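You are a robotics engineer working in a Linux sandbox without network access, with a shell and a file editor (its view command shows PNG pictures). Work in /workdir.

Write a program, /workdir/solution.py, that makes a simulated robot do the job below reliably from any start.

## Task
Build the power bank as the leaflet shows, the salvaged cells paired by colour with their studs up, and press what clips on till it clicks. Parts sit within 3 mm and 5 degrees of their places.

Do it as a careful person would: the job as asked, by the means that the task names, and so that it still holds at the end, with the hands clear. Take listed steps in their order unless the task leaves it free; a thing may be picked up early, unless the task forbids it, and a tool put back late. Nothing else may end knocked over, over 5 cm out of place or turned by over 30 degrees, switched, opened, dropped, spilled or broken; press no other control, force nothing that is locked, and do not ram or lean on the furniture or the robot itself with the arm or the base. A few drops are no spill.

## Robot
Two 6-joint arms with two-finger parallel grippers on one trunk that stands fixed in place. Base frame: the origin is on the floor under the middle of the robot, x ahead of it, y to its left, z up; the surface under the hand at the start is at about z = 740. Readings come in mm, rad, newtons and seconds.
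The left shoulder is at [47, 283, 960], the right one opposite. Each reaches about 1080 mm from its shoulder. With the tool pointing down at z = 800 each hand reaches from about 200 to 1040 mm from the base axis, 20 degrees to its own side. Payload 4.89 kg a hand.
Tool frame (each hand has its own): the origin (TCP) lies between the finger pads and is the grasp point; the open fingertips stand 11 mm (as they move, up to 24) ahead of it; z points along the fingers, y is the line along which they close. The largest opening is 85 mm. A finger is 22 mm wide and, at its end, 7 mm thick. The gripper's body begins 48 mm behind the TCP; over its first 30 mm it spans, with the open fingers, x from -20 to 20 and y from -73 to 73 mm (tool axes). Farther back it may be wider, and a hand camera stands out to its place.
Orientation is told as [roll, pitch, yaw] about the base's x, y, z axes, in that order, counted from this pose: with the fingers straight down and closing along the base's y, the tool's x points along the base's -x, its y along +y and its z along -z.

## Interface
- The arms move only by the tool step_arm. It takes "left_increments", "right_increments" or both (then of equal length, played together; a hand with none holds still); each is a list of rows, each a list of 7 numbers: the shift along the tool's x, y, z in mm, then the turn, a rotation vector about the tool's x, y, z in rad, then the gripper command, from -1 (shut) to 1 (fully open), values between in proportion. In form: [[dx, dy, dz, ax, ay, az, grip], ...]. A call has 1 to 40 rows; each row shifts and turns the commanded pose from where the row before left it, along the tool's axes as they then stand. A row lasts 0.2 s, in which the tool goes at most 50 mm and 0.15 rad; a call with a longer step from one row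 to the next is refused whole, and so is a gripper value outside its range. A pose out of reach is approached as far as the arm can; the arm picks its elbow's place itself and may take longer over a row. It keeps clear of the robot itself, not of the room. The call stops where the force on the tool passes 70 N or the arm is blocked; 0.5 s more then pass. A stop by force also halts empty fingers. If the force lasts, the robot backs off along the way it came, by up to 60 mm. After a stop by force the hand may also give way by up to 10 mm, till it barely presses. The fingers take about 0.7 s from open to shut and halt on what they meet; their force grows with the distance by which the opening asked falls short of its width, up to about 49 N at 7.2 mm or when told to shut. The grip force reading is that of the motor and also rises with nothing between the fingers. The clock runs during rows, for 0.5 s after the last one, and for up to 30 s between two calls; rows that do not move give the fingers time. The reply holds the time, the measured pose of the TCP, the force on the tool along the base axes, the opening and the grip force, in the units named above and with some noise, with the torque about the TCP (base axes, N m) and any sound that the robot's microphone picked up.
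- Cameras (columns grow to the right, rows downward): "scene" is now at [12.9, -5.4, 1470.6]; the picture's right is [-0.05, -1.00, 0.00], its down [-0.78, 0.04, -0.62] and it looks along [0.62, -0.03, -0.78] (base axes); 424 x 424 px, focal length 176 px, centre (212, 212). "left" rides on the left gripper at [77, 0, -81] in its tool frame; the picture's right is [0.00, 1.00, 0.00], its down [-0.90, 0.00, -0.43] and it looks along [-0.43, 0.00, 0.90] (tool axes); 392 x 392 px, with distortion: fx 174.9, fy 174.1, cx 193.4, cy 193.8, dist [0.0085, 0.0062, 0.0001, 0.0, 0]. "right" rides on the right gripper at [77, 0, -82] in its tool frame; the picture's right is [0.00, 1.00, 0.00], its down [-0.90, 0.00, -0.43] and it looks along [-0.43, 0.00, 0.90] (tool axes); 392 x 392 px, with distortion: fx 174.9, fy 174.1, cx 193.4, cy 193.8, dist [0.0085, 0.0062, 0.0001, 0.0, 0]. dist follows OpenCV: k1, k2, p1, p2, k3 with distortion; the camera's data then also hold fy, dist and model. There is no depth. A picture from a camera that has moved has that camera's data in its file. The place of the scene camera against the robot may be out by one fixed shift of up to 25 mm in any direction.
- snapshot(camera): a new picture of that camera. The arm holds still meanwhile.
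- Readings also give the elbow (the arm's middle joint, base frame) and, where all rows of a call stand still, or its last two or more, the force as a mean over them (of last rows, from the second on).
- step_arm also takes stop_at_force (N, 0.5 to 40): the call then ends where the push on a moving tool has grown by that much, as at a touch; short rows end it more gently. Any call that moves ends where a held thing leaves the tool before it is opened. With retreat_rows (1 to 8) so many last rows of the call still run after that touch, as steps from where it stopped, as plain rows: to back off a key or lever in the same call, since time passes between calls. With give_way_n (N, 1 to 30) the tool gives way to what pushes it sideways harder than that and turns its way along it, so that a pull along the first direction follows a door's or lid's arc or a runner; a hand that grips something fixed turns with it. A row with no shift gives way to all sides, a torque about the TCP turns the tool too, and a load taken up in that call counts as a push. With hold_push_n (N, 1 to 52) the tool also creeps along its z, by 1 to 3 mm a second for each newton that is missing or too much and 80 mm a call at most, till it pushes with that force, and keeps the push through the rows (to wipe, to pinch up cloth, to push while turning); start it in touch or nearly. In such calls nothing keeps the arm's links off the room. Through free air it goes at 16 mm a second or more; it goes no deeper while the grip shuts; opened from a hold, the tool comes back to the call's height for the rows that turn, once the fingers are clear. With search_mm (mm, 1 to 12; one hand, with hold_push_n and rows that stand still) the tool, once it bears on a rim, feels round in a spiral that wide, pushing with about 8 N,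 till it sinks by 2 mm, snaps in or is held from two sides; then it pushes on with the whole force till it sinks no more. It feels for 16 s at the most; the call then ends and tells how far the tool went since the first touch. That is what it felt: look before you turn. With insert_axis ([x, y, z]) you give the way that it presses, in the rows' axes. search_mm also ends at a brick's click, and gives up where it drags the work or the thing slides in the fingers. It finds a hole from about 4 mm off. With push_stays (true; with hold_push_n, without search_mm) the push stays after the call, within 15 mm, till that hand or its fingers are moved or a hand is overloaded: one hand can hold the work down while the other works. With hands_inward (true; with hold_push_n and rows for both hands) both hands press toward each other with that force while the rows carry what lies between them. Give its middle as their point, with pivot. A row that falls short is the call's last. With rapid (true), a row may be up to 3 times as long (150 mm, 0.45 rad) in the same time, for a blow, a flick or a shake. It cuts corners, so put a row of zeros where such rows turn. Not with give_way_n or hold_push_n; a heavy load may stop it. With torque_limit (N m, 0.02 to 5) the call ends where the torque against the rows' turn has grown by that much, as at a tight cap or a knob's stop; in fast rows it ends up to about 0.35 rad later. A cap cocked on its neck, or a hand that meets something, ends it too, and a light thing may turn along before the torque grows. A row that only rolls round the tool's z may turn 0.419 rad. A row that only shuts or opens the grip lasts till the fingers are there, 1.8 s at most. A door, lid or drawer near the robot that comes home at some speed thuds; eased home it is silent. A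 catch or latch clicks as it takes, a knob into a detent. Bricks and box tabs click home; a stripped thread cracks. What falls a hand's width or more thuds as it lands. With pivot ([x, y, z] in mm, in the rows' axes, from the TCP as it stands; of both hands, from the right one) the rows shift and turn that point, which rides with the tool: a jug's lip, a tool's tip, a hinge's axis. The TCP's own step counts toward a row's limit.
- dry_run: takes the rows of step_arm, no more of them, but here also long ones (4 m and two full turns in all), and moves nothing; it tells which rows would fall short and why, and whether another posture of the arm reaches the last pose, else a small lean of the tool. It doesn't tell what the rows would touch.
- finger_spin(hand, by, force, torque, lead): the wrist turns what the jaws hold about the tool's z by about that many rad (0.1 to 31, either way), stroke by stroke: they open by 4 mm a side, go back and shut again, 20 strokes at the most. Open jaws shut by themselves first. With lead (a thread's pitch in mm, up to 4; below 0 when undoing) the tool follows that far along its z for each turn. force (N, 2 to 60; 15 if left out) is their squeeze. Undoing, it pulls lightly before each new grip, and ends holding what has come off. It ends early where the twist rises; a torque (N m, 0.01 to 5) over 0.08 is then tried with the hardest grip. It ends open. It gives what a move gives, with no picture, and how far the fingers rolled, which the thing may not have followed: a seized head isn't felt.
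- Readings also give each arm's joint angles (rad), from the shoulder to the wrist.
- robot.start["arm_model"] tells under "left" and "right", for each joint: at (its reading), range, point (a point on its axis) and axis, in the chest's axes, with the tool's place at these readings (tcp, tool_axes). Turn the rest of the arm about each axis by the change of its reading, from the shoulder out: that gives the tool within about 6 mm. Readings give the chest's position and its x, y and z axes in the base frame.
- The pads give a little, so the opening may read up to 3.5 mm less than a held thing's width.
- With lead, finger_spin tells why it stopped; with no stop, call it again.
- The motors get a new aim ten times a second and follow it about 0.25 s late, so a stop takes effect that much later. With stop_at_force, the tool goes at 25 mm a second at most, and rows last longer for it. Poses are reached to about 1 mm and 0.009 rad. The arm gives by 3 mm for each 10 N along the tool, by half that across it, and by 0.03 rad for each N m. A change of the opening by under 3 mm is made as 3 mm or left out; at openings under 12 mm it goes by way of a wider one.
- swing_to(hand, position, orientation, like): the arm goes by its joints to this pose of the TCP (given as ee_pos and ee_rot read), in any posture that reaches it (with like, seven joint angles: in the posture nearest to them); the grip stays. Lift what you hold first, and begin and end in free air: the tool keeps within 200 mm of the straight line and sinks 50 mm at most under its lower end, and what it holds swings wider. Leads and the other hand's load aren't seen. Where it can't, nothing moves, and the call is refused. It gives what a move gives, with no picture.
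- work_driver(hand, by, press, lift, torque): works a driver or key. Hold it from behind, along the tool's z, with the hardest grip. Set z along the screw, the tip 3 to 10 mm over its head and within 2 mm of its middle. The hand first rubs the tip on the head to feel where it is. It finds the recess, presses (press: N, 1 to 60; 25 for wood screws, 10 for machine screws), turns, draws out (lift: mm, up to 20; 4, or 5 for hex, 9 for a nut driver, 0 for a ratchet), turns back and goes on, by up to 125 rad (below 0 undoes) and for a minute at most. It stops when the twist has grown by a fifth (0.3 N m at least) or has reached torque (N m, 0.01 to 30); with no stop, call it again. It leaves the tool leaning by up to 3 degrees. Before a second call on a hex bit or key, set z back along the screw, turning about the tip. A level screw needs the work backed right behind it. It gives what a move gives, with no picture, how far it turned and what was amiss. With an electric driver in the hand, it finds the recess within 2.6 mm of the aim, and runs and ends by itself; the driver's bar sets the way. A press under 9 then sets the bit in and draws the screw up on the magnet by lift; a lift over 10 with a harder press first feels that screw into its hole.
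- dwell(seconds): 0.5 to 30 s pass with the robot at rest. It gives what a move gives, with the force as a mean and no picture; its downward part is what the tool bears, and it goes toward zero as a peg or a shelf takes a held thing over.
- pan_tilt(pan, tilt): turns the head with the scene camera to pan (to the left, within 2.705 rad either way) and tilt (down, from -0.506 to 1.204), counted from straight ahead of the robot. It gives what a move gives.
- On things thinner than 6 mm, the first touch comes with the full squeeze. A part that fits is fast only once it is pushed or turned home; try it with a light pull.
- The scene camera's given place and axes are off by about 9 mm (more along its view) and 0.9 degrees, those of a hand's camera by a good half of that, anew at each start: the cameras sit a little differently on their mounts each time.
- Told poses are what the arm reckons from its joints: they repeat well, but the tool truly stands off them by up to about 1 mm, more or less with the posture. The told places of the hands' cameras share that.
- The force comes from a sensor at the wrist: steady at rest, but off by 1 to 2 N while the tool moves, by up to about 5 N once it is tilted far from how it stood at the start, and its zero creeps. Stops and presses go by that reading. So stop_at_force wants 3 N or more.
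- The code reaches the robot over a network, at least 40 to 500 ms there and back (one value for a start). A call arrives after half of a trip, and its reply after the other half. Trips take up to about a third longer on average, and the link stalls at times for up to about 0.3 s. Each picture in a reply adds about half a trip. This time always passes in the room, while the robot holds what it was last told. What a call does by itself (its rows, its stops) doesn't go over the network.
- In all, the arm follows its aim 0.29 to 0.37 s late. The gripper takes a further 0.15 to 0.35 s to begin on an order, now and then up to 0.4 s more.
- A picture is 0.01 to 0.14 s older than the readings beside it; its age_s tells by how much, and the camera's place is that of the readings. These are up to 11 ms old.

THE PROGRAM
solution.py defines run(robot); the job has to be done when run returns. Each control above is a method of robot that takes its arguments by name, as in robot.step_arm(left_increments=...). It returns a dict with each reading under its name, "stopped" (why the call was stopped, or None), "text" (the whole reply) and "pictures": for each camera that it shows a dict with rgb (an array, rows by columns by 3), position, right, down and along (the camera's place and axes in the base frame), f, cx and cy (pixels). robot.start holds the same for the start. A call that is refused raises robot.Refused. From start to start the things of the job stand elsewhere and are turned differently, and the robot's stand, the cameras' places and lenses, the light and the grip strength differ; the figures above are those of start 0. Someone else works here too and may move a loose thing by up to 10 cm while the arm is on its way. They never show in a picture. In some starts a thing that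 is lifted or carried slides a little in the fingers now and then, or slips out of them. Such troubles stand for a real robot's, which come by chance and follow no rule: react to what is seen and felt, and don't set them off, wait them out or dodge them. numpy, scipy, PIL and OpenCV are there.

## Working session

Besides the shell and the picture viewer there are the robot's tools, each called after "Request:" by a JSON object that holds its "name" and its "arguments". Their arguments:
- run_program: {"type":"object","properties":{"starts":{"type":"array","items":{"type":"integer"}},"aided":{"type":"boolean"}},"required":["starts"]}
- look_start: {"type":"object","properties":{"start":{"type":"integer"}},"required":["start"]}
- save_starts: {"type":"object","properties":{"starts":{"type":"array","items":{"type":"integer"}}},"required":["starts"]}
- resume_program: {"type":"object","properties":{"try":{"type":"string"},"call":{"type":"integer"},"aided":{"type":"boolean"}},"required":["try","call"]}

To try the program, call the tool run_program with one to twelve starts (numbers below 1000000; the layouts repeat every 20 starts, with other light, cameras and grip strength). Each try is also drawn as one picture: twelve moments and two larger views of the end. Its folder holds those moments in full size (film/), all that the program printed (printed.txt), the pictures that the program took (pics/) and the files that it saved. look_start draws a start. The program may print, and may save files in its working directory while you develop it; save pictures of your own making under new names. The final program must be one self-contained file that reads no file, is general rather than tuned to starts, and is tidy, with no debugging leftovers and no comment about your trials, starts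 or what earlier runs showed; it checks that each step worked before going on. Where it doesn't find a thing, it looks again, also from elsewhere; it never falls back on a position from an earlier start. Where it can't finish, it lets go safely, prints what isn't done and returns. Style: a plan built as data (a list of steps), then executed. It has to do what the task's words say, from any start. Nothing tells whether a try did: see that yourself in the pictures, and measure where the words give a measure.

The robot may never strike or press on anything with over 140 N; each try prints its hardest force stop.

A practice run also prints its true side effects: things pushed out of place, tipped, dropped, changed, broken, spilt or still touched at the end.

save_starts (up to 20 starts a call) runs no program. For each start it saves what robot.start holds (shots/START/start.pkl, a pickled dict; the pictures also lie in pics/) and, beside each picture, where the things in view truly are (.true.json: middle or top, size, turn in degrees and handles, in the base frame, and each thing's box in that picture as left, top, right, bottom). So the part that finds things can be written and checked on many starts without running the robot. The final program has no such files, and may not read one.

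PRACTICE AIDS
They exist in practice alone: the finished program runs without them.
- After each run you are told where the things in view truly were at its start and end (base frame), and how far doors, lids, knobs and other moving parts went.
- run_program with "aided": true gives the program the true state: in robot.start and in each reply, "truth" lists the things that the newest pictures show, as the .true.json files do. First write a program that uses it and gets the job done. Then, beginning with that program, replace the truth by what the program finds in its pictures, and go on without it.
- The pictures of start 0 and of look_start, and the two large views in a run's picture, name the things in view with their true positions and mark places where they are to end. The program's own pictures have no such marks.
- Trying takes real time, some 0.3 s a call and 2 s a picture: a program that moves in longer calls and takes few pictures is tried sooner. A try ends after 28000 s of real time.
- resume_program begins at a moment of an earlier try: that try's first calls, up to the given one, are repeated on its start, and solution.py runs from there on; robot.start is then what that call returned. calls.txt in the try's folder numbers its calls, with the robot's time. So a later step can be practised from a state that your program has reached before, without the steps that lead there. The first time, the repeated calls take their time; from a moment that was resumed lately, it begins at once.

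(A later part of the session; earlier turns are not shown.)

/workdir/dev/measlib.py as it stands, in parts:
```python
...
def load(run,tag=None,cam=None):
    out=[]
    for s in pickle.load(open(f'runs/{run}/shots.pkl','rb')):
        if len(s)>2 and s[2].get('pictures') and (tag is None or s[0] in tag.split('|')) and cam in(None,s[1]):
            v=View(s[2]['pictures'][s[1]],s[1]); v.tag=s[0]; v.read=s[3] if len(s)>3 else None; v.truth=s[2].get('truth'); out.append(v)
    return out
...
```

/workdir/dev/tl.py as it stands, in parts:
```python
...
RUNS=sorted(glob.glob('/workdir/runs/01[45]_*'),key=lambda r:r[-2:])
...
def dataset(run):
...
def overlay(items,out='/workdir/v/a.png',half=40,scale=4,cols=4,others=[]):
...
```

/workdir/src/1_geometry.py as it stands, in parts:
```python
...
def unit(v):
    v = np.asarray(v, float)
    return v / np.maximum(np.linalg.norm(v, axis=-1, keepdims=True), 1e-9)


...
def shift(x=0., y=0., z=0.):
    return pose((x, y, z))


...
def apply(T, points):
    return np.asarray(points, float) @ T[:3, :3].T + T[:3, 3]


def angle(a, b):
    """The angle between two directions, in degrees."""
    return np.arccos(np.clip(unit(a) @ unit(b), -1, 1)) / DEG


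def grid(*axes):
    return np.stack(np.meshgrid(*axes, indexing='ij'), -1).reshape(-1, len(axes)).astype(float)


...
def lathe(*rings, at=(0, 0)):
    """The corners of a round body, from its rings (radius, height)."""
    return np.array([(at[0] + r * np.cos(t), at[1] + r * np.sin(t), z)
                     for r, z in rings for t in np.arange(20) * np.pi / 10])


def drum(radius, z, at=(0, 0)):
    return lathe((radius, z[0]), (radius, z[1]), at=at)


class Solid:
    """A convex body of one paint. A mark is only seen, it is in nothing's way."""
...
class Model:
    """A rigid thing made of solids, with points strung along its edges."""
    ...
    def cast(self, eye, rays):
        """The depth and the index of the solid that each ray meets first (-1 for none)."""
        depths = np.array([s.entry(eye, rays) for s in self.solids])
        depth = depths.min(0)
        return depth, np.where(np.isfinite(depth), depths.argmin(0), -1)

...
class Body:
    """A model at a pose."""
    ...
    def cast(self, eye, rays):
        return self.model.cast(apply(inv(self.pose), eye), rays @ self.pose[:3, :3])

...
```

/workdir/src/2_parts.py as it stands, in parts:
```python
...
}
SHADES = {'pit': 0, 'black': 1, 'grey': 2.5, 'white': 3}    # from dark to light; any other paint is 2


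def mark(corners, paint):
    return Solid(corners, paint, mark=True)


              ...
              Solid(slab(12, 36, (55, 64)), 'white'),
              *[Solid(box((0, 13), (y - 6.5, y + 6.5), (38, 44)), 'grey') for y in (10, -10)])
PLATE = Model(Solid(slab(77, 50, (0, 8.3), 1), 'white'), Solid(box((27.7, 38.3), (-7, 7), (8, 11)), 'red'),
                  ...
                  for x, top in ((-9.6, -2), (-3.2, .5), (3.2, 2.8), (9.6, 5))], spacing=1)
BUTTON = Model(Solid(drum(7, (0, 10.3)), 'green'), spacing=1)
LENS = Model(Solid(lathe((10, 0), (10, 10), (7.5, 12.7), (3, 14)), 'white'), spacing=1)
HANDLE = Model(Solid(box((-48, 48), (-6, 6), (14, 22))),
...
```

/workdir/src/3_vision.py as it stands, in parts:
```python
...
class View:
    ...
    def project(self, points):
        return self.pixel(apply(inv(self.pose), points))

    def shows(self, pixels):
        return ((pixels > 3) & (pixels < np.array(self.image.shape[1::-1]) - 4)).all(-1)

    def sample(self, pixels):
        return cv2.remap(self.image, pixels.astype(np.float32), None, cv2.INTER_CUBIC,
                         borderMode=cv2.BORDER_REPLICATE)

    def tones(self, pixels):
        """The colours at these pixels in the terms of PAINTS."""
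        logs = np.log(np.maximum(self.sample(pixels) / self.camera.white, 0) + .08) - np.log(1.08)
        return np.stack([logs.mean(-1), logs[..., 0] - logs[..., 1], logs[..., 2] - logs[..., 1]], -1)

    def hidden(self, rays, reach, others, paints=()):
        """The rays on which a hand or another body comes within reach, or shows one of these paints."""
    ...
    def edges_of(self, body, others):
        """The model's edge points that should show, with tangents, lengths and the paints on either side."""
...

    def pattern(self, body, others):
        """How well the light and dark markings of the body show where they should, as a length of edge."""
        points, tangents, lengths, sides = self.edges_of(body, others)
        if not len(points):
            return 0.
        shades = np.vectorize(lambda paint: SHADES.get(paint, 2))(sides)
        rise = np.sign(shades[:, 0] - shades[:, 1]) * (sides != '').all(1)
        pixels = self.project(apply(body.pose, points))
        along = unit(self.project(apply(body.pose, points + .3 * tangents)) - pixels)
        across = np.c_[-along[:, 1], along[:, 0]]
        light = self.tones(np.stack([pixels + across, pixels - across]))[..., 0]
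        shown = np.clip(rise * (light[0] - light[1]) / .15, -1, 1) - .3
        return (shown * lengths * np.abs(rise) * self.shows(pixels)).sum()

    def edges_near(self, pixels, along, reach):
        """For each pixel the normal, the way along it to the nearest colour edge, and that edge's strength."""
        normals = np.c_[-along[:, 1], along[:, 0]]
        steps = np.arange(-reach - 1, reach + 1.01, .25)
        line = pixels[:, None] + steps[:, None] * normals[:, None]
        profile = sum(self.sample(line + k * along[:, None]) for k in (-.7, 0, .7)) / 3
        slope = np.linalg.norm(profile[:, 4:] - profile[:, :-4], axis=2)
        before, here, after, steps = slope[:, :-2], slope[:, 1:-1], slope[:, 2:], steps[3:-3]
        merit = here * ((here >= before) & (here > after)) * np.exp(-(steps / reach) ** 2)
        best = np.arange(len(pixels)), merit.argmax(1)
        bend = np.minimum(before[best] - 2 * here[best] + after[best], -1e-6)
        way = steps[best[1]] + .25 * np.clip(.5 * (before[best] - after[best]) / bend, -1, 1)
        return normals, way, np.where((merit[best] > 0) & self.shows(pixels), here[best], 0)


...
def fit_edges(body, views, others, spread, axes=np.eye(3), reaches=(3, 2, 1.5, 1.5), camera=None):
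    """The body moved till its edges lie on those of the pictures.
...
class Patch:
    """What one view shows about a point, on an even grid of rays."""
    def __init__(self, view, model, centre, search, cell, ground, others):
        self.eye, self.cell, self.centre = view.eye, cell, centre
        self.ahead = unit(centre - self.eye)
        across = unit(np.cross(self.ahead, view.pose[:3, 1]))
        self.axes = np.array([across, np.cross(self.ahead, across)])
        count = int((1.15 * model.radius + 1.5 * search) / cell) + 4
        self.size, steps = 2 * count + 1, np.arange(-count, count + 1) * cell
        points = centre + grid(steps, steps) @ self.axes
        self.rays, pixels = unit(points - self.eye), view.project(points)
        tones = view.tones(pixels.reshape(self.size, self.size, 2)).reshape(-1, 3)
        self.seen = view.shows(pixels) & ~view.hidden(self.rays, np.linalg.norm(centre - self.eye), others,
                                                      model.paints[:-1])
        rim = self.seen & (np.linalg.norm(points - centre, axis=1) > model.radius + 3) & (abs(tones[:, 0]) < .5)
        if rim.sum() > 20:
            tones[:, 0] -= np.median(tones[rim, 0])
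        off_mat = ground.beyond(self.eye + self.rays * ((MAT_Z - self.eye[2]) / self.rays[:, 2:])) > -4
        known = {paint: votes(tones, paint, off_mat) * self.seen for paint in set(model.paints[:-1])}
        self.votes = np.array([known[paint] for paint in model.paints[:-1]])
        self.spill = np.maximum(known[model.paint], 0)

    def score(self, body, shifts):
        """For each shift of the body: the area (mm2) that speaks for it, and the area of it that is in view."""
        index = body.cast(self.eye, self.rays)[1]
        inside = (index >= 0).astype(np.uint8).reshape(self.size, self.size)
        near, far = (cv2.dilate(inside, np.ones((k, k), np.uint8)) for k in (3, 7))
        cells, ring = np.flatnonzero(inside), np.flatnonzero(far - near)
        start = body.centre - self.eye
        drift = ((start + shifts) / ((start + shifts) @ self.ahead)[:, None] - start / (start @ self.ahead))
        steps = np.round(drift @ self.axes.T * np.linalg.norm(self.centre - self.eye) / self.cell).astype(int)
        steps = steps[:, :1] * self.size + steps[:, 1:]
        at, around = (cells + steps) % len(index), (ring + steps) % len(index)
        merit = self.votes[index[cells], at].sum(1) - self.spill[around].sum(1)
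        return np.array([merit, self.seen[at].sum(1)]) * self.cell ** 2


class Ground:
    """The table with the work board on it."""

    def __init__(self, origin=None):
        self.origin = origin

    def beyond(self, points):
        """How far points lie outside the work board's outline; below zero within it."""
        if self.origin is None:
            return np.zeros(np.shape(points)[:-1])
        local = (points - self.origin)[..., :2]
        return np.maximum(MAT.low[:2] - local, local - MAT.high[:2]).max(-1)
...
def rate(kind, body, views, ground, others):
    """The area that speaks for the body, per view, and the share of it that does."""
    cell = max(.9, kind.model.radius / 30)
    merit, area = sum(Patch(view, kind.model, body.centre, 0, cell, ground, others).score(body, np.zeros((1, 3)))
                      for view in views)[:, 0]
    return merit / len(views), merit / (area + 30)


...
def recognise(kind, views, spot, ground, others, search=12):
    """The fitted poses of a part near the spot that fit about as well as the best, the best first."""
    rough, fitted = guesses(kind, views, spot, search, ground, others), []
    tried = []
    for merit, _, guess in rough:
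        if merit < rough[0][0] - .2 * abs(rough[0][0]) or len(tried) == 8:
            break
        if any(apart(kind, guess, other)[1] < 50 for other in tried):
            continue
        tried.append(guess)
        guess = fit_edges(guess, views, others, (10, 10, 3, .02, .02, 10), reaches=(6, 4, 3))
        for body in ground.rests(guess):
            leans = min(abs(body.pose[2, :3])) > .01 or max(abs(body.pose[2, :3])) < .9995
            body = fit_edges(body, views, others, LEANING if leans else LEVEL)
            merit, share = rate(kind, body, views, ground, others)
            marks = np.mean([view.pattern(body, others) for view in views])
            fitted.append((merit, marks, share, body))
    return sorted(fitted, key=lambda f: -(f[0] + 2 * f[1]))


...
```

View /workdir/v/a.png

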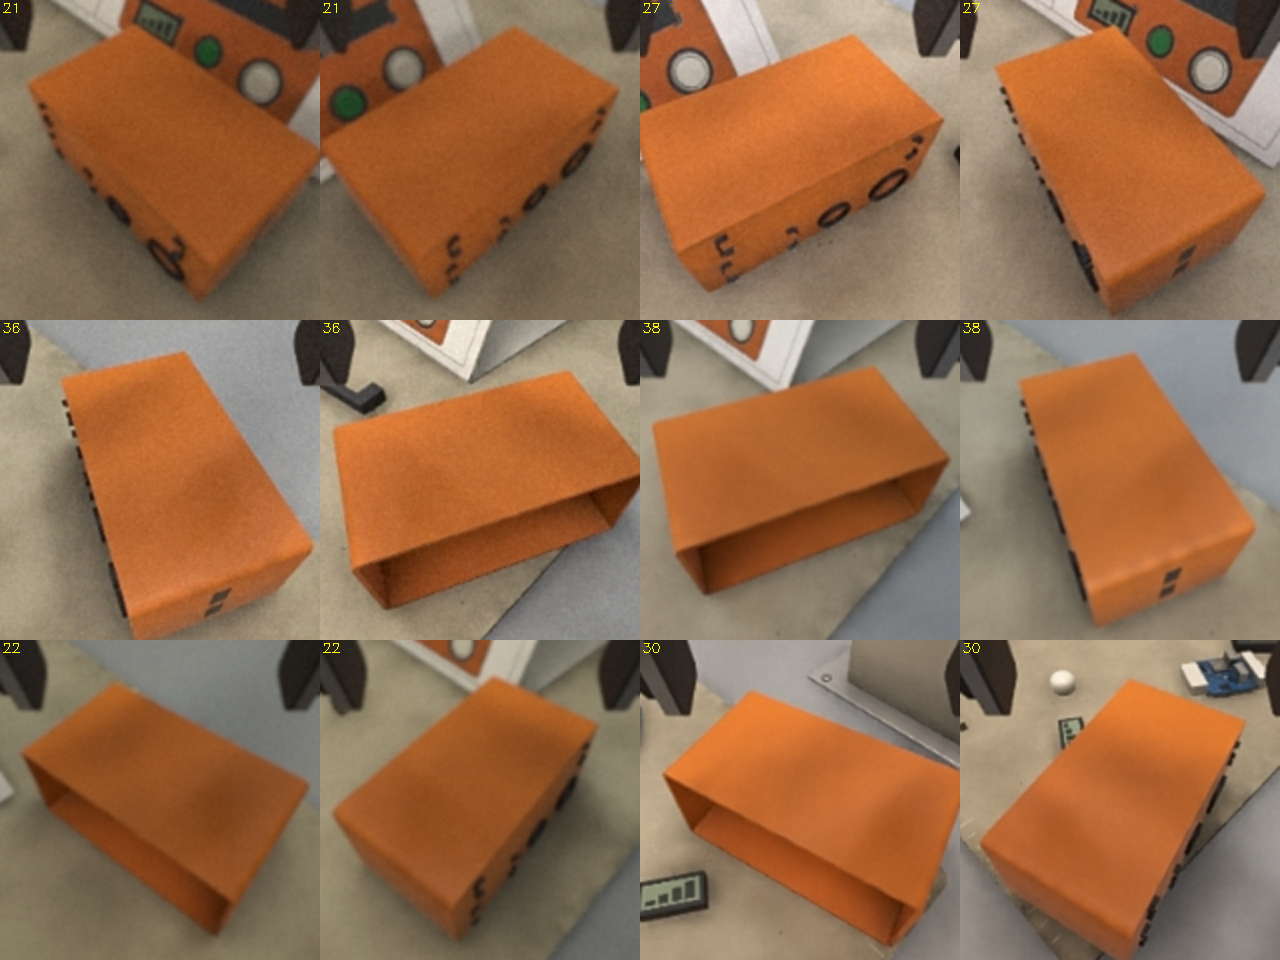

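```bash
cd /workdir
cat > dev/t5.py <<'E'
exec(open('/workdir/dev/tl.py').read())
items=[]
for run in RUNS:
    V,cams,truth=dataset(run); bodies=[b for b in map(true_body,truth) if b]; G=Ground(cams['left'].origin)
    for b in bodies:
        if b.kind.name!=sys.argv[1]: continue
        vs=[v for v in V if v.tag=='close %s %d %d'%(b.t['name'],*b.t['centre'][:2])]
        f=fit_edges(b,vs,[o for o in bodies if o is not b],(3,3,1,3,3,3) if not b.flat else LEVEL)
        items+=[(v,f,run[-2:]) for v in vs]
overlay(items,half=int(sys.argv[2]),scale=int(sys.argv[3]),cols=int(sys.argv[4]))
E
python3 dev/t5.py lens 16 5 8 && cp v/a.png v/b.png && python3 dev/t5.py button 16 5 8 && cp v/a.png v/c.png && python3 dev/t5.py board 40 4 4 && python3 -c "
import cv2,numpy as np
cv2.imwrite('v/b.png',np.vstack([cv2.imread('v/b.png'),cv2.imread('v/c.png')]))"
```

```text
(no output)
```

View /workdir/v/b.png

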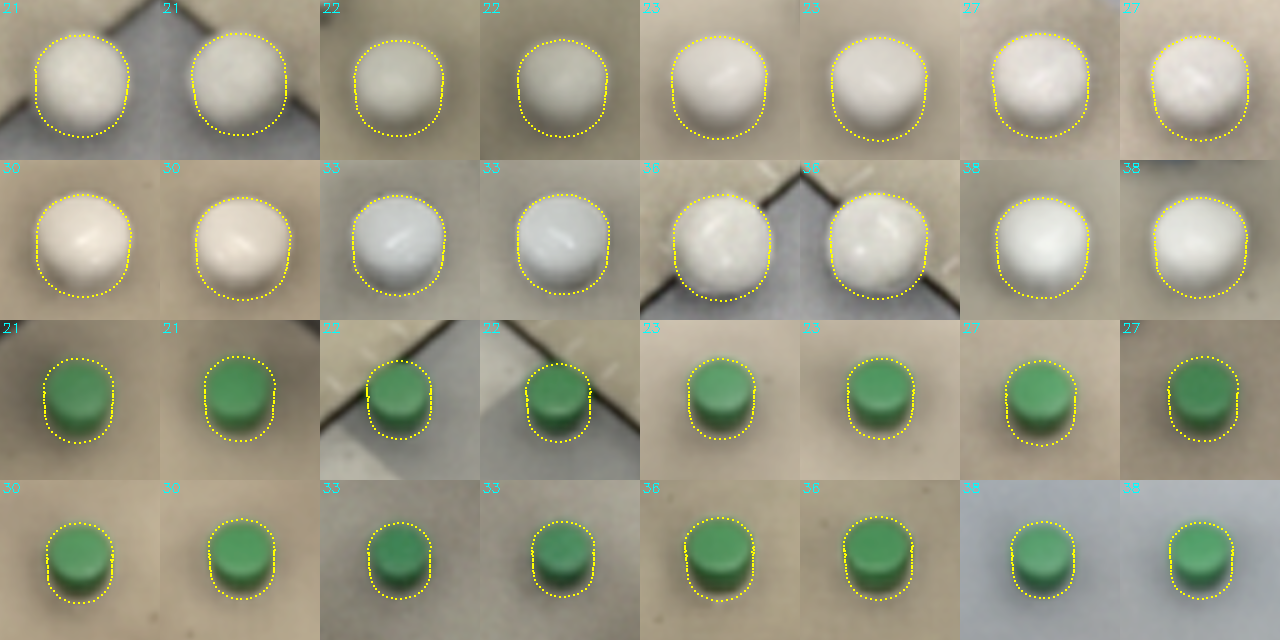

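View /workdir/v/a.png

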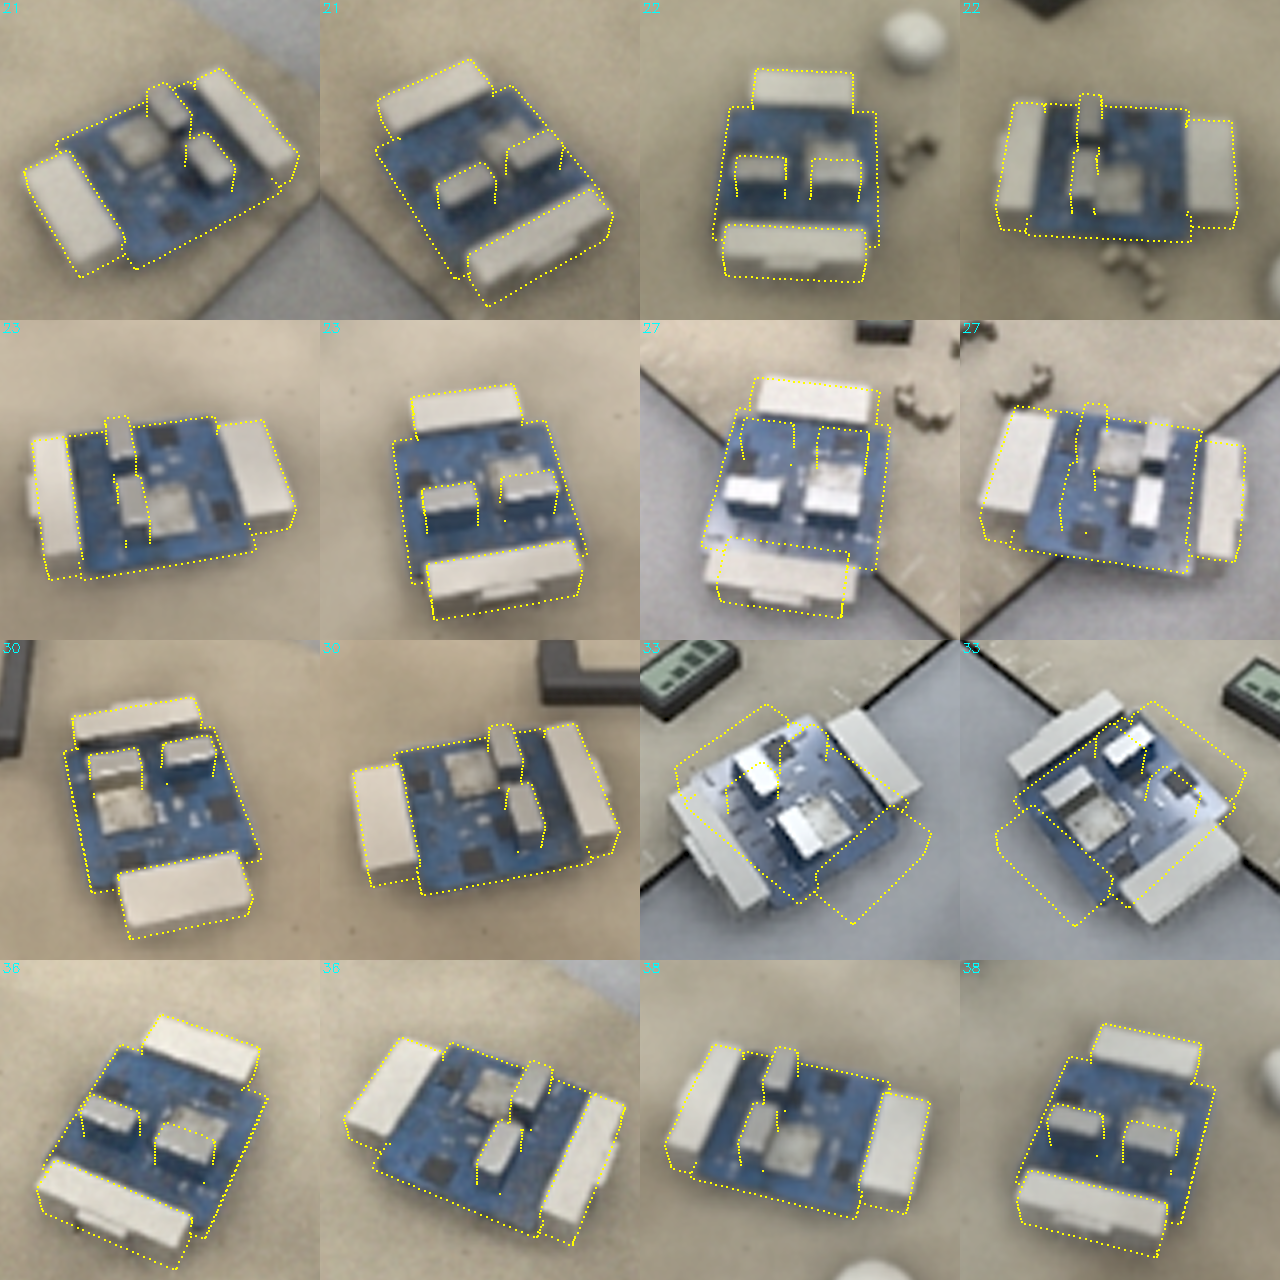

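```bash
cd /workdir && python3 - <<'E'
exec(open('/workdir/dev/tl.py').read())
S=pickle.load(open('runs/011_start0/shots.pkl','rb'))
print([(i,s[0]) for i,s in enumerate(S)])
ims=[]
for s in S:
    if 'hover' in s[0] and ('button' in s[0] or 'lens' in s[0]):
        im=s[2]['pictures'][s[1]]['rgb'][130:210,153:233,::-1]; ims.append(cv2.resize(im,None,fx=6,fy=6,interpolation=cv2.INTER_CUBIC))
# far oblique views
row=[]
for run in RUNS[2:6]:
    V,cams,truth=dataset(run)
    for name in('button','lens'):
        t=[t for t in truth if t['name'].endswith(name)][0]; c=np.array(t['centre'])
        cand=[(np.linalg.norm(v.eye-c)*(.3+abs(unit(v.eye-c)[2]))**2,v) for v in V if v.shows(v.project(c)) and 14<v.project(c).min() and v.project(c).max()<378 and not v.hidden(unit(c-v.eye)[None],1e3,[])[0]]
        v=min(cand,key=lambda x:x[0])[1]; p=np.round(v.project(c)).astype(int)
        row.append(cv2.resize(v.rgb[p[1]-12:p[1]+12,p[0]-12:p[0]+12][::-1,::-1,::-1],None,fx=5,fy=5,interpolation=cv2.INTER_CUBIC)); print(name,round(angle(v.eye-c,Z)),round(np.linalg.norm(v.eye-c)))
cv2.imwrite('v/a.png',np.vstack([np.hstack(ims[:2]),np.hstack(row)]))
E
```

```text
[(0, 'top'), (1, 'top'), (2, 'pre'), (3, 'display hover'), (4, 'after'), (5, 'top'), (6, 'top'), (7, 'pre'), (8, 'button hover'), (9, 'after'), (10, 'top'), (11, 'top'), (12, 'pre'), (13, 'lens hover'), (14, 'after'), (15, 'top'), (16, 'top'), (17, 'held'), (18, 'handover'), (19, 'given'), (20, 'held'), (21, 'handle hover'), (22, 'done'), (23, 'done'), (24, 'done'), (25, 'done')]
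button 63 345
lens 57 285
button 68 373
lens 69 441
button 60 293
lens 58 276
button 60 296
lens 65 383
```

View /workdir/v/a.png

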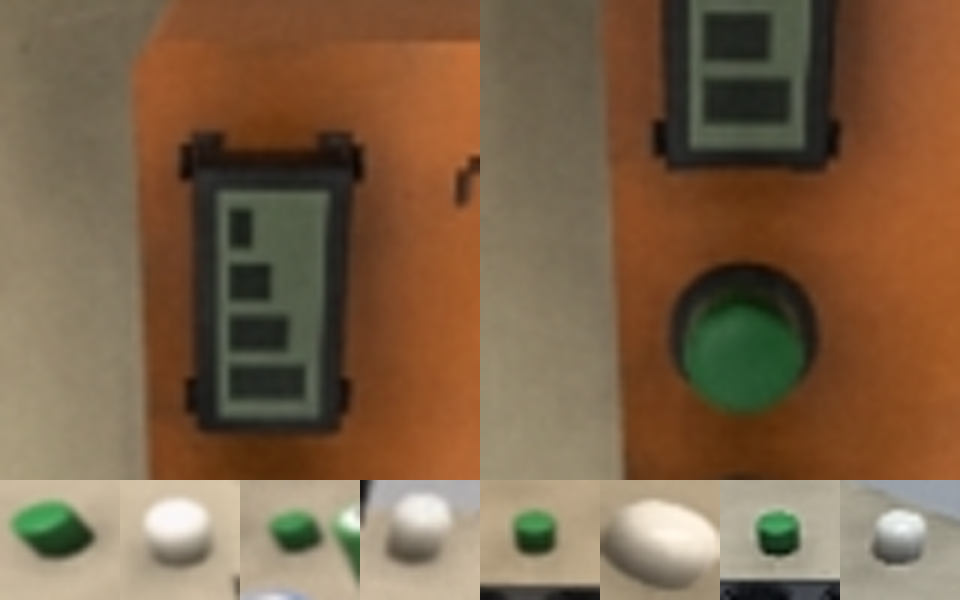

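```bash
cd /workdir && cat > dev/t6.py <<'E'
exec(open('/workdir/dev/tl.py').read())
from scipy.optimize import minimize
D={'button':[],'lens':[]}
for run in RUNS:
    V,cams,truth=dataset(run); bodies=[b for b in map(true_body,truth) if b]
    for b in bodies:
        if b.kind.name in D and b.flat:
            vs=[v for v in V if v.tag=='close %s %d %d'%(b.t['name'],*b.t['centre'][:2])]
            b.pose=shift(z=.4)@b.pose
            D[b.kind.name].append((b,vs))
def cost(m,data):
    r=[]
    for b,vs in data:
        f=fit_edges(Body(m,b.pose),vs,[],(3,3,.05,.01,.01,.01),reaches=(3,2,2))
        for v in vs:
            p,t,l,s=v.edges_of(f,[]); px=v.project(apply(f.pose,p)); al=unit(v.project(apply(f.pose,p+.3*t))-px)
            n,w,st=v.edges_near(px,al,2.5); r+=list(np.minimum(w[st>3]**2,4))
    return np.mean(r)**.5
for r1 in(5,5.5,6,6.5,7):
    print(r1,[round(cost(Model(Solid(drum(r1,(0,h+.5)),'green'),Solid(lathe((r2,h),(r2,9),(r2-.8,10)),'green'),spacing=1),D['button']),2) for h in(4,6) for r2 in(6.5,7)])
for r1 in(7,8,9,10):
    print(r1,[round(cost(Model(Solid(lathe((r1,0),(10,h),(10,h2),(7.2,(h2+14*2.4)/3.4),(3,14)),'white'),spacing=1),D['lens']),2) for h in(3,6) for h2 in(7,8.5,10)])
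E
python3 dev/t6.py
```

```text
5 [np.float64(0.72), np.float64(0.52), np.float64(0.81), np.float64(0.57)]
5.5 [np.float64(0.57), np.float64(0.36), np.float64(0.64), np.float64(0.42)]
6 [np.float64(0.49), np.float64(0.26), np.float64(0.53), np.float64(0.31)]
6.5 [np.float64(0.52), np.float64(0.32), np.float64(0.54), np.float64(0.35)]
7 [np.float64(0.59), np.float64(0.5), np.float64(0.57), np.float64(0.5)]
7 [np.float64(1.07), np.float64(0.96), np.float64(0.93), np.float64(0.95), np.float64(0.89), np.float64(1.05)]
8 [np.float64(1.07), np.float64(0.96), np.float64(0.93), np.float64(1.12), np.float64(1.09), np.float64(1.13)]
9 [np.float64(1.04), np.float64(0.89), np.float64(0.84), np.float64(1.06), np.float64(0.92), np.float64(0.85)]
10 [np.float64(0.74), np.float64(0.57), np.float64(0.58), np.float64(0.74), np.float64(0.57), np.float64(0.58)]
```

```bash
cd /workdir && cat > dev/t7.py <<'E'
exec(open('/workdir/dev/tl.py').read())
ims=[]
for run in RUNS:
    if run[-2:] in('27','33'): continue
    V,cams,truth=dataset(run); bodies=[b for b in map(true_body,truth) if b]
    for b in bodies:
        if b.kind.name!='board': continue
        vs=[v for v in V if v.tag=='close %s %d %d'%(b.t['name'],*b.t['centre'][:2])]
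        f=fit_edges(b,vs,[],LEVEL)
        for v in vs:
            P=grid([1],np.arange(-25,25,.125),np.arange(-2,68,.125)); px=v.project(apply(f.pose,P)).reshape(400,560,2)
            ims.append(v.sample(px)/v.camera.white*140)
im=np.clip(np.median(ims,0),0,255).astype(np.uint8)[:,:,::-1].copy()
for z in range(0,68,10): cv2.line(im,((z+2)*8,0),((z+2)*8,12),(0,255,255)); cv2.putText(im,str(z),((z+2)*8,24),0,.4,(0,255,255))
for y in range(-20,25,10): cv2.line(im,(0,(y+25)*8),(12,(y+25)*8),(0,255,255)); cv2.putText(im,str(y),(12,(y+25)*8),0,.4,(0,255,255))
cv2.imwrite('v/a.png',im)
E
python3 dev/t7.py
```

```text
(no output)
```

View /workdir/v/a.png

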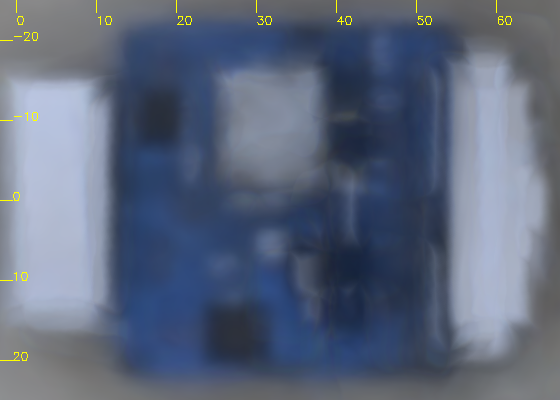

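```bash
cd /workdir && python3 - <<'E'
import re
p=open('src/2_parts.py').read()
p=p.replace("""SHADES = {'pit': 0, 'black': 1, 'grey': 2.5, 'white': 3}    # from dark to light; any other paint is 2
""","""SHADES = {'pit': -1.4, 'black': -1., 'circuit': -.3, 'grey': .2, 'white': .4}   # lightness; any other paint is 0
""")
p=p.replace("""              *[Solid(box((0, 13), (y - 6.5, y + 6.5), (38, 44)), 'grey') for y in (10, -10)])""",
"""              *[Solid(box((0, 13), (y - 6.5, y + 6.5), (38, 44)), 'circuit') for y in (10, -10)],
              *[mark(box((11, 13.05), (y - 6.55, y + 6.55), (37.95, 44.05)), 'grey') for y in (10, -10)],
              mark(box((0, 1.1), (-16, -2), (25, 38)), 'grey'))""")
p=p.replace("BUTTON = Model(Solid(drum(7, (0, 10.3)), 'green'), spacing=1)","BUTTON = Model(Solid(drum(6.1, (0, 5)), 'green'), Solid(lathe((7, 4), (7, 9), (6.2, 10)), 'green'), spacing=1)")
p=p.replace("lathe((10, 0), (10, 10), (7.5, 12.7), (3, 14))","lathe((10, 0), (10, 9.2), (7.2, 12.6), (3, 14))")
open('src/2_parts.py','w').write(p)
v=open('src/3_vision.py').read()
a=v.index("    def pattern(self"); b=v.index("    def edges_near")
v=v[:a]+v[b:]
v=v.replace("""        self.votes = np.array([known[paint] for paint in model.paints[:-1]])
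""","""        self.votes = np.array([np.maximum(known[s.paint], known[model.paint if s.mark and s.paint == 'black'
                                                                else s.paint]) for s in model.solids])
        self.light = tones[:, 0] - tones[:, 1:].sum(1) / 3 + np.maximum(tones[:, 1:].max(1), 0)
""")
v=v.replace("""        return np.array([merit, self.seen[at].sum(1)]) * self.cell ** 2
""","""        return np.array([merit, self.seen[at].sum(1)]) * self.cell ** 2

    def pattern(self, body):
        \"\"\"How well the light and dark markings of the body show where they should (mm2).\"\"\"
        index = body.cast(self.eye, self.rays)[1].reshape(self.size, self.size)
        inside = cv2.erode(((index >= 0) & self.seen.reshape(index.shape)) * 1., np.ones((3, 3)))

        def blurred(values, width):
            return cv2.GaussianBlur(values * inside, (0, 0), width) / (cv2.GaussianBlur(inside, (0, 0), width) + 1e-6)

        shades = np.array([SHADES.get(paint, 0.) for paint in body.model.paints])[index]
        due, shown = (blurred(v, .7) - blurred(v, 4) for v in (shades, self.light.reshape(index.shape)))
        return (inside * due * (shown - .3 * due)).sum() * self.cell ** 2
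""")
v=v.replace('''    """The area that speaks for the body, per view, and the share of it that does."""
    cell = max(.9, kind.model.radius / 30)
    merit, area = sum(Patch(view, kind.model, body.centre, 0, cell, ground, others).score(body, np.zeros((1, 3)))
                      for view in views)[:, 0]
    return merit / len(views), merit / (area + 30)
''','''    """The area that speaks for the body, per view, the same for its markings, and the share of it that does."""
    patches = [Patch(view, kind.model, body.centre, 0, 1., ground, others) for view in views]
    merit, area = sum(patch.score(body, np.zeros((1, 3))) for patch in patches)[:, 0]
    return merit / len(views), np.mean([patch.pattern(body) for patch in patches]), merit / (area + 30)
''')
v=v.replace('''            merit, share = rate(kind, body, views, ground, others)
            marks = np.mean([view.pattern(body, others) for view in views])
            fitted.append((merit, marks, share, body))
    return sorted(fitted, key=lambda f: -(f[0] + 2 * f[1]))''','''            fitted.append((*rate(kind, body, views, ground, others), body))
    return sorted(fitted, key=lambda f: -(f[0] + 20 * f[1]))''')
open('src/3_vision.py','w').write(v)
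t=open('dev/t4.py').read().replace("[:2]\n        if","[:3]\n        if")
open('dev/t4.py','w').write(t)
E
python3 dev/t4.py cover board button lens display plate
```

```text
21 plate      err 0.9   0 tilt 0 0 | 3061 3 0.84 | 2850 -0 0.76 (179) | 2845 -0 0.76 (179) | 2523 2 0.69 (179)  0.5s
21 board      err 0.6   0 tilt 89 90 | 2153 20 0.91 | 1803 6 0.72 (179) | 1772 2 0.71 (179)  0.3s
21 cover      err 1.7 180 tilt 90 90 | 11001 0 0.92 | 10971 -0 0.92 (179) | 10937 -36 0.91 (178) | 10811 -32 0.90 (179)  2.2s
21 display    err 0.4   0 tilt 0 0 | 490 10 0.73 | 439 -1 0.65 (179)  0.3s
21 button     err 1.2   0 tilt 0 0 | 172 0 0.89 | 161 0 0.89 (89) | 159 0 0.88 (90) | 157 0 0.88 (89)  0.2s
21 lens       err 1.6  90 tilt 23 90 | 235 -0 0.70 | 227 -0 0.68 (157) | 217 -0 0.65 (101) | 196 -0 0.59 (76)  0.2s
22 plate      err 1.8   0 tilt 0 0 | 2788 4 0.76 | 2583 -0 0.69 (179) | 2553 -0 0.69 (179) | 2243 2 0.62 (179)  0.4s
22 board      err 0.4   0 tilt 89 90 | 2133 20 0.90 | 1975 8 0.79 (179) | 1766 -3 0.71 (179)  0.3s
22 cover      err 2.2   1 tilt 90 90 | 10983 5 0.92 | 10996 -16 0.93 (179) | 10980 -18 0.92 (179) | 10928 -15 0.92 (179)  1.7s
22 display    err 1.3   0 tilt 0 0 | 530 11 0.75 | 447 3 0.63 (179)  0.4s
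22 button     err 2.3  90 tilt 0 90 | 152 0 0.85 | 152 0 0.85 (89) | 146 0 0.80 (166) | 137 0 0.76 (101)  0.2s
22 lens       err 2.9  90 tilt 0 90 | 258 -0 0.77 | 246 -0 0.74 (87) | 245 -0 0.73 (87) | 241 -0 0.72 (179)  0.2s
23 plate      err 1.4   6 tilt 7 6 | 1585 4 0.44 | 1128 -2 0.32 (174)  0.2s
23 board      err 2.3   1 tilt 89 90 | 1917 18 0.81 | 1526 7 0.62 (179) | 1375 3 0.56 (179)  0.4s
23 cover      err 1.3   0 tilt 90 90 | 11176 1 0.93 | 11179 0 0.93 (179) | 11149 -22 0.93 (179) | 11148 -24 0.93 (179)  1.9s
23 display    err 1.5   0 tilt 0 0 | 535 13 0.79 | 448 4 0.66 (179)  0.4s
23 button     err 2.1  90 tilt 0 90 | 155 0 0.85 | 154 0 0.84 (91) | 152 0 0.79 (90) | 150 0 0.82 (153)  0.2s
23 lens       err 3.8  90 tilt 0 90 | 192 -0 0.57 | 191 -0 0.56 (90) | 189 -0 0.56 (89) | 185 -0 0.55 (179)  0.2s
27 plate      err 1.0   0 tilt 0 0 | 2978 4 0.81 | 2819 -0 0.76 (179) | 2812 -0 0.75 (179) | 2426 1 0.66 (179)  0.4s
27 board      err 1.7 180 tilt 95 95 | 1966 18 0.81 | 1602 6 0.64 (179) | 1583 2 0.59 (166) | 1450 -0 0.58 (174)  0.5s
27 cover      err 1.9 180 tilt 90 90 | 10980 1 0.91 | 10982 0 0.91 (179) | 11017 -7 0.91 (179) | 10980 -17 0.91 (179)  1.8s
27 display    err 0.9   0 tilt 0 0 | 539 14 0.80 | 464 3 0.69 (179)  0.3s
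27 button     err 1.8  90 tilt 0 90 | 159 0 0.88 | 158 0 0.81 (89) | 156 0 0.87 (80) | 156 0 0.87 (170)  0.2s
27 lens       err 3.3  90 tilt 0 90 | 242 -0 0.72 | 238 -0 0.71 (91) | 236 -0 0.71 (175) | 231 -0 0.70 (93)  0.2s
30 plate      err 1.9   0 tilt 0 0 | 3073 5 0.83 | 2922 -0 0.78 (179) | 2918 -0 0.78 (179) | 2530 1 0.69 (179)  0.4s
30 board      err 1.7   0 tilt 89 90 | 1990 22 0.84 | 1562 9 0.63 (179) | 1572 3 0.63 (179) | 1493 -3 0.63 (178)  0.4s
30 cover      err 2.2 180 tilt 90 90 | 10972 4 0.92 | 10860 8 0.91 (179) | 10962 -18 0.92 (179) | 10956 -20 0.92 (179)  1.8s
30 display    err 0.7   1 tilt 0 0 | 551 17 0.80 | 468 5 0.68 (179)  0.4s
30 button     err 2.6  90 tilt 0 90 | 155 0 0.87 | 155 0 0.86 (69) | 152 0 0.85 (116) | 151 0 0.78 (89)  0.2s
30 lens       err 3.0  90 tilt 0 90 | 213 -0 0.64 | 210 -0 0.63 (87) | 208 -0 0.57 (89) | 207 -0 0.62 (178)  0.2s
33 plate      err 1.8   0 tilt 0 0 | 3147 4 0.87 | 2912 -0 0.79 (179) | 2910 -0 0.79 (179) | 2647 2 0.73 (179)  0.4s
33 board      err 0.9  81 tilt 88 87 | 1654 21 0.67 | 1569 11 0.60 (179) | 1503 5 0.57 (178)  0.4s
33 cover      err 1.1   1 tilt 90 90 | 10605 18 0.90 | 10311 -3 0.88 (179) | 10260 -4 0.88 (179) | 10540 -20 0.90 (179)  2.0s
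33 display    err 0.9   0 tilt 0 0 | 479 20 0.67 | 458 8 0.65 (179)  0.4s
33 button     err 0.8   0 tilt 0 0 | 150 0 0.78 | 150 0 0.82 (90) | 150 0 0.83 (89) | 147 0 0.81 (89)  0.2s
33 lens       err 0.7   0 tilt 0 0 | 297 -0 0.82 | 244 -0 0.73 (89) | 235 -0 0.71 (89) | 232 -0 0.69 (89)  0.2s
36 plate      err 1.4   0 tilt 0 0 | 2792 5 0.78 | 2595 -0 0.71 (179) | 2590 -0 0.71 (179) | 2235 1 0.62 (179)  0.4s
36 board      err 1.2   0 tilt 89 90 | 2080 21 0.87 | 1680 8 0.67 (179) | 1637 8 0.65 (179)  0.3s
36 cover      err 0.8 180 tilt 90 90 | 11325 4 0.93 | 11048 -5 0.91 (179) | 10981 -21 0.91 (179) | 10803 -21 0.89 (178)  1.8s
36 display    err 0.6   0 tilt 0 0 | 565 22 0.80 | 480 7 0.68 (179)  0.4s
36 button     err 2.0  90 tilt 0 90 | 160 0 0.88 | 159 0 0.88 (70) | 155 0 0.86 (114) | 152 0 0.79 (89)  0.2s
36 lens       err 2.3  90 tilt 35 90 | 203 -0 0.61 | 201 -0 0.60 (177) | 183 -0 0.50 (90) | 175 -0 0.53 (87)  0.2s
38 plate      err 0.6   0 tilt 0 0 | 2668 5 0.73 | 2451 -0 0.66 (179) | 2445 -0 0.66 (179)  0.3s
38 board      err 0.9   0 tilt 89 90 | 2028 22 0.86 | 1689 8 0.68 (179)  0.3s
38 cover      err 1.6   1 tilt 90 90 | 11400 10 0.95 | 11392 7 0.95 (179) | 11400 -19 0.95 (179) | 11259 -16 0.94 (179)  1.9s
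38 display    err 0.5   1 tilt 0 0 | 474 12 0.70 | 399 1 0.59 (179)  0.4s
38 button     err 1.9  90 tilt 0 90 | 125 0 0.69 | 122 0 0.69 (128) | 121 0 0.67 (81) | 120 0 0.66 (82)  0.2s
38 lens       err 3.5  90 tilt 0 90 | 264 -0 0.78 | 257 -0 0.76 (170) | 234 -0 0.65 (89) | 232 -0 0.70 (84)  0.3s
```

```bash
cd /workdir && cat > dev/t8.py <<'E'
exec(open('/workdir/dev/tl.py').read())
items=[]
for run in RUNS:
    if run[-2:] not in('21','27','30','38'): continue
    V,cams,truth=dataset(run); bodies=[b for b in map(true_body,truth) if b]
    for b in bodies:
        if b.kind.name!='cover': continue
        vs=[v for v in V if v.tag=='close %s %d %d'%(b.t['name'],*b.t['centre'][:2])]
        f=fit_edges(b,vs,[o for o in bodies if o is not b],LEVEL); print(f.centre-b.centre)
        items+=[(v,f,run[-2:]) for v in vs]
overlay(items,half=80,scale=2,cols=4)
E
python3 dev/t8.py
```

```text
[0.69 0.12 0.54]
[ 1.28 -0.2   1.15]
[-1.48  1.14  0.43]
[-0.85 -0.32  1.31]
```

View /workdir/v/a.png

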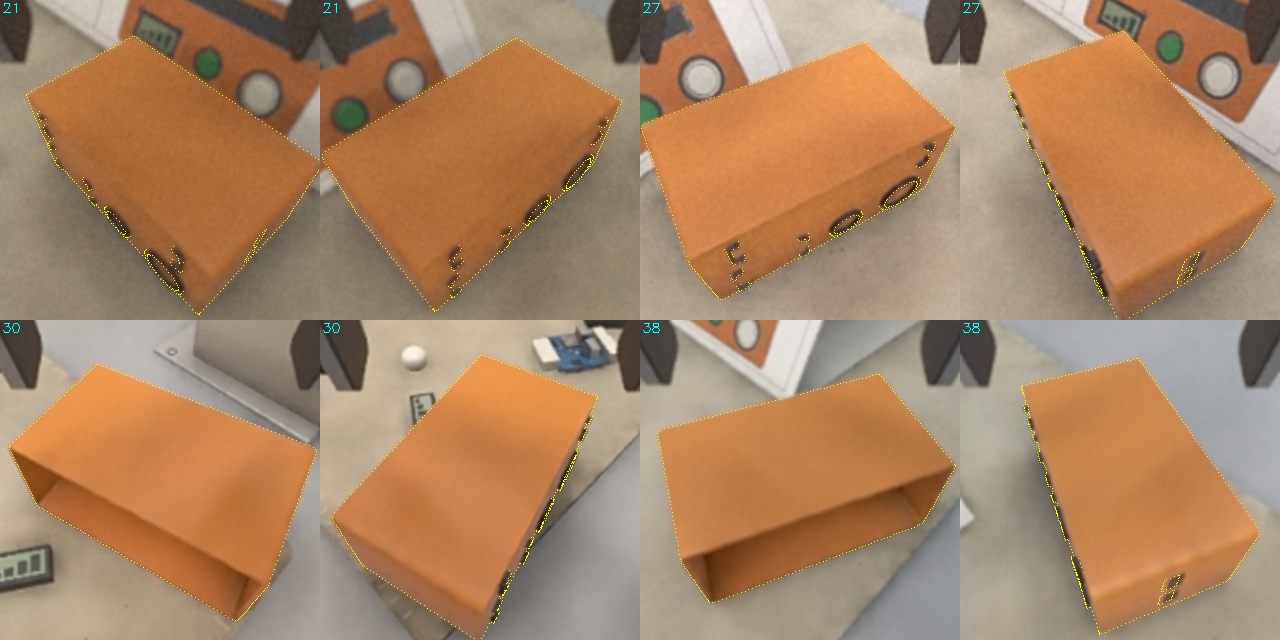

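```bash
cd /workdir && cat > dev/t8.py <<'E'
exec(open('/workdir/dev/tl.py').read())
ims=[]
for run in RUNS:
    if run[-2:] not in('21','27'): continue
    V,cams,truth=dataset(run); bodies=[b for b in map(true_body,truth) if b]; G=Ground(cams['left'].origin)
    for b in bodies:
        if b.kind.name!='cover': continue
        vs=[v for v in V if v.tag=='close %s %d %d'%(b.t['name'],*b.t['centre'][:2])]
        f=fit_edges(b,vs,[o for o in bodies if o is not b],LEVEL); print(f.centre-b.centre)
        for v in vs:
            P=Patch(v,COVER,f.centre,0,1.,G,[]); print(P.pattern(f))
            idx=f.cast(P.eye,P.rays)[1].reshape(P.size,P.size); sh=np.array([SHADES.get(p,0.) for p in COVER.paints])[idx]
            ims.append(np.vstack([(sh+(idx>=0)*.3)*100+150,P.light.reshape(idx.shape)*100+150]))
cv2.imwrite('v/a.png',cv2.resize(np.hstack(ims).clip(0,255).astype(np.uint8),None,fx=1.7,fy=1.7))
E
python3 dev/t8.py
```

```text
[0.69 0.12 0.54]
8.963924041118975
8.475725942344841
[ 1.28 -0.2   1.15]
27.177456229244587
23.065083633502226
```

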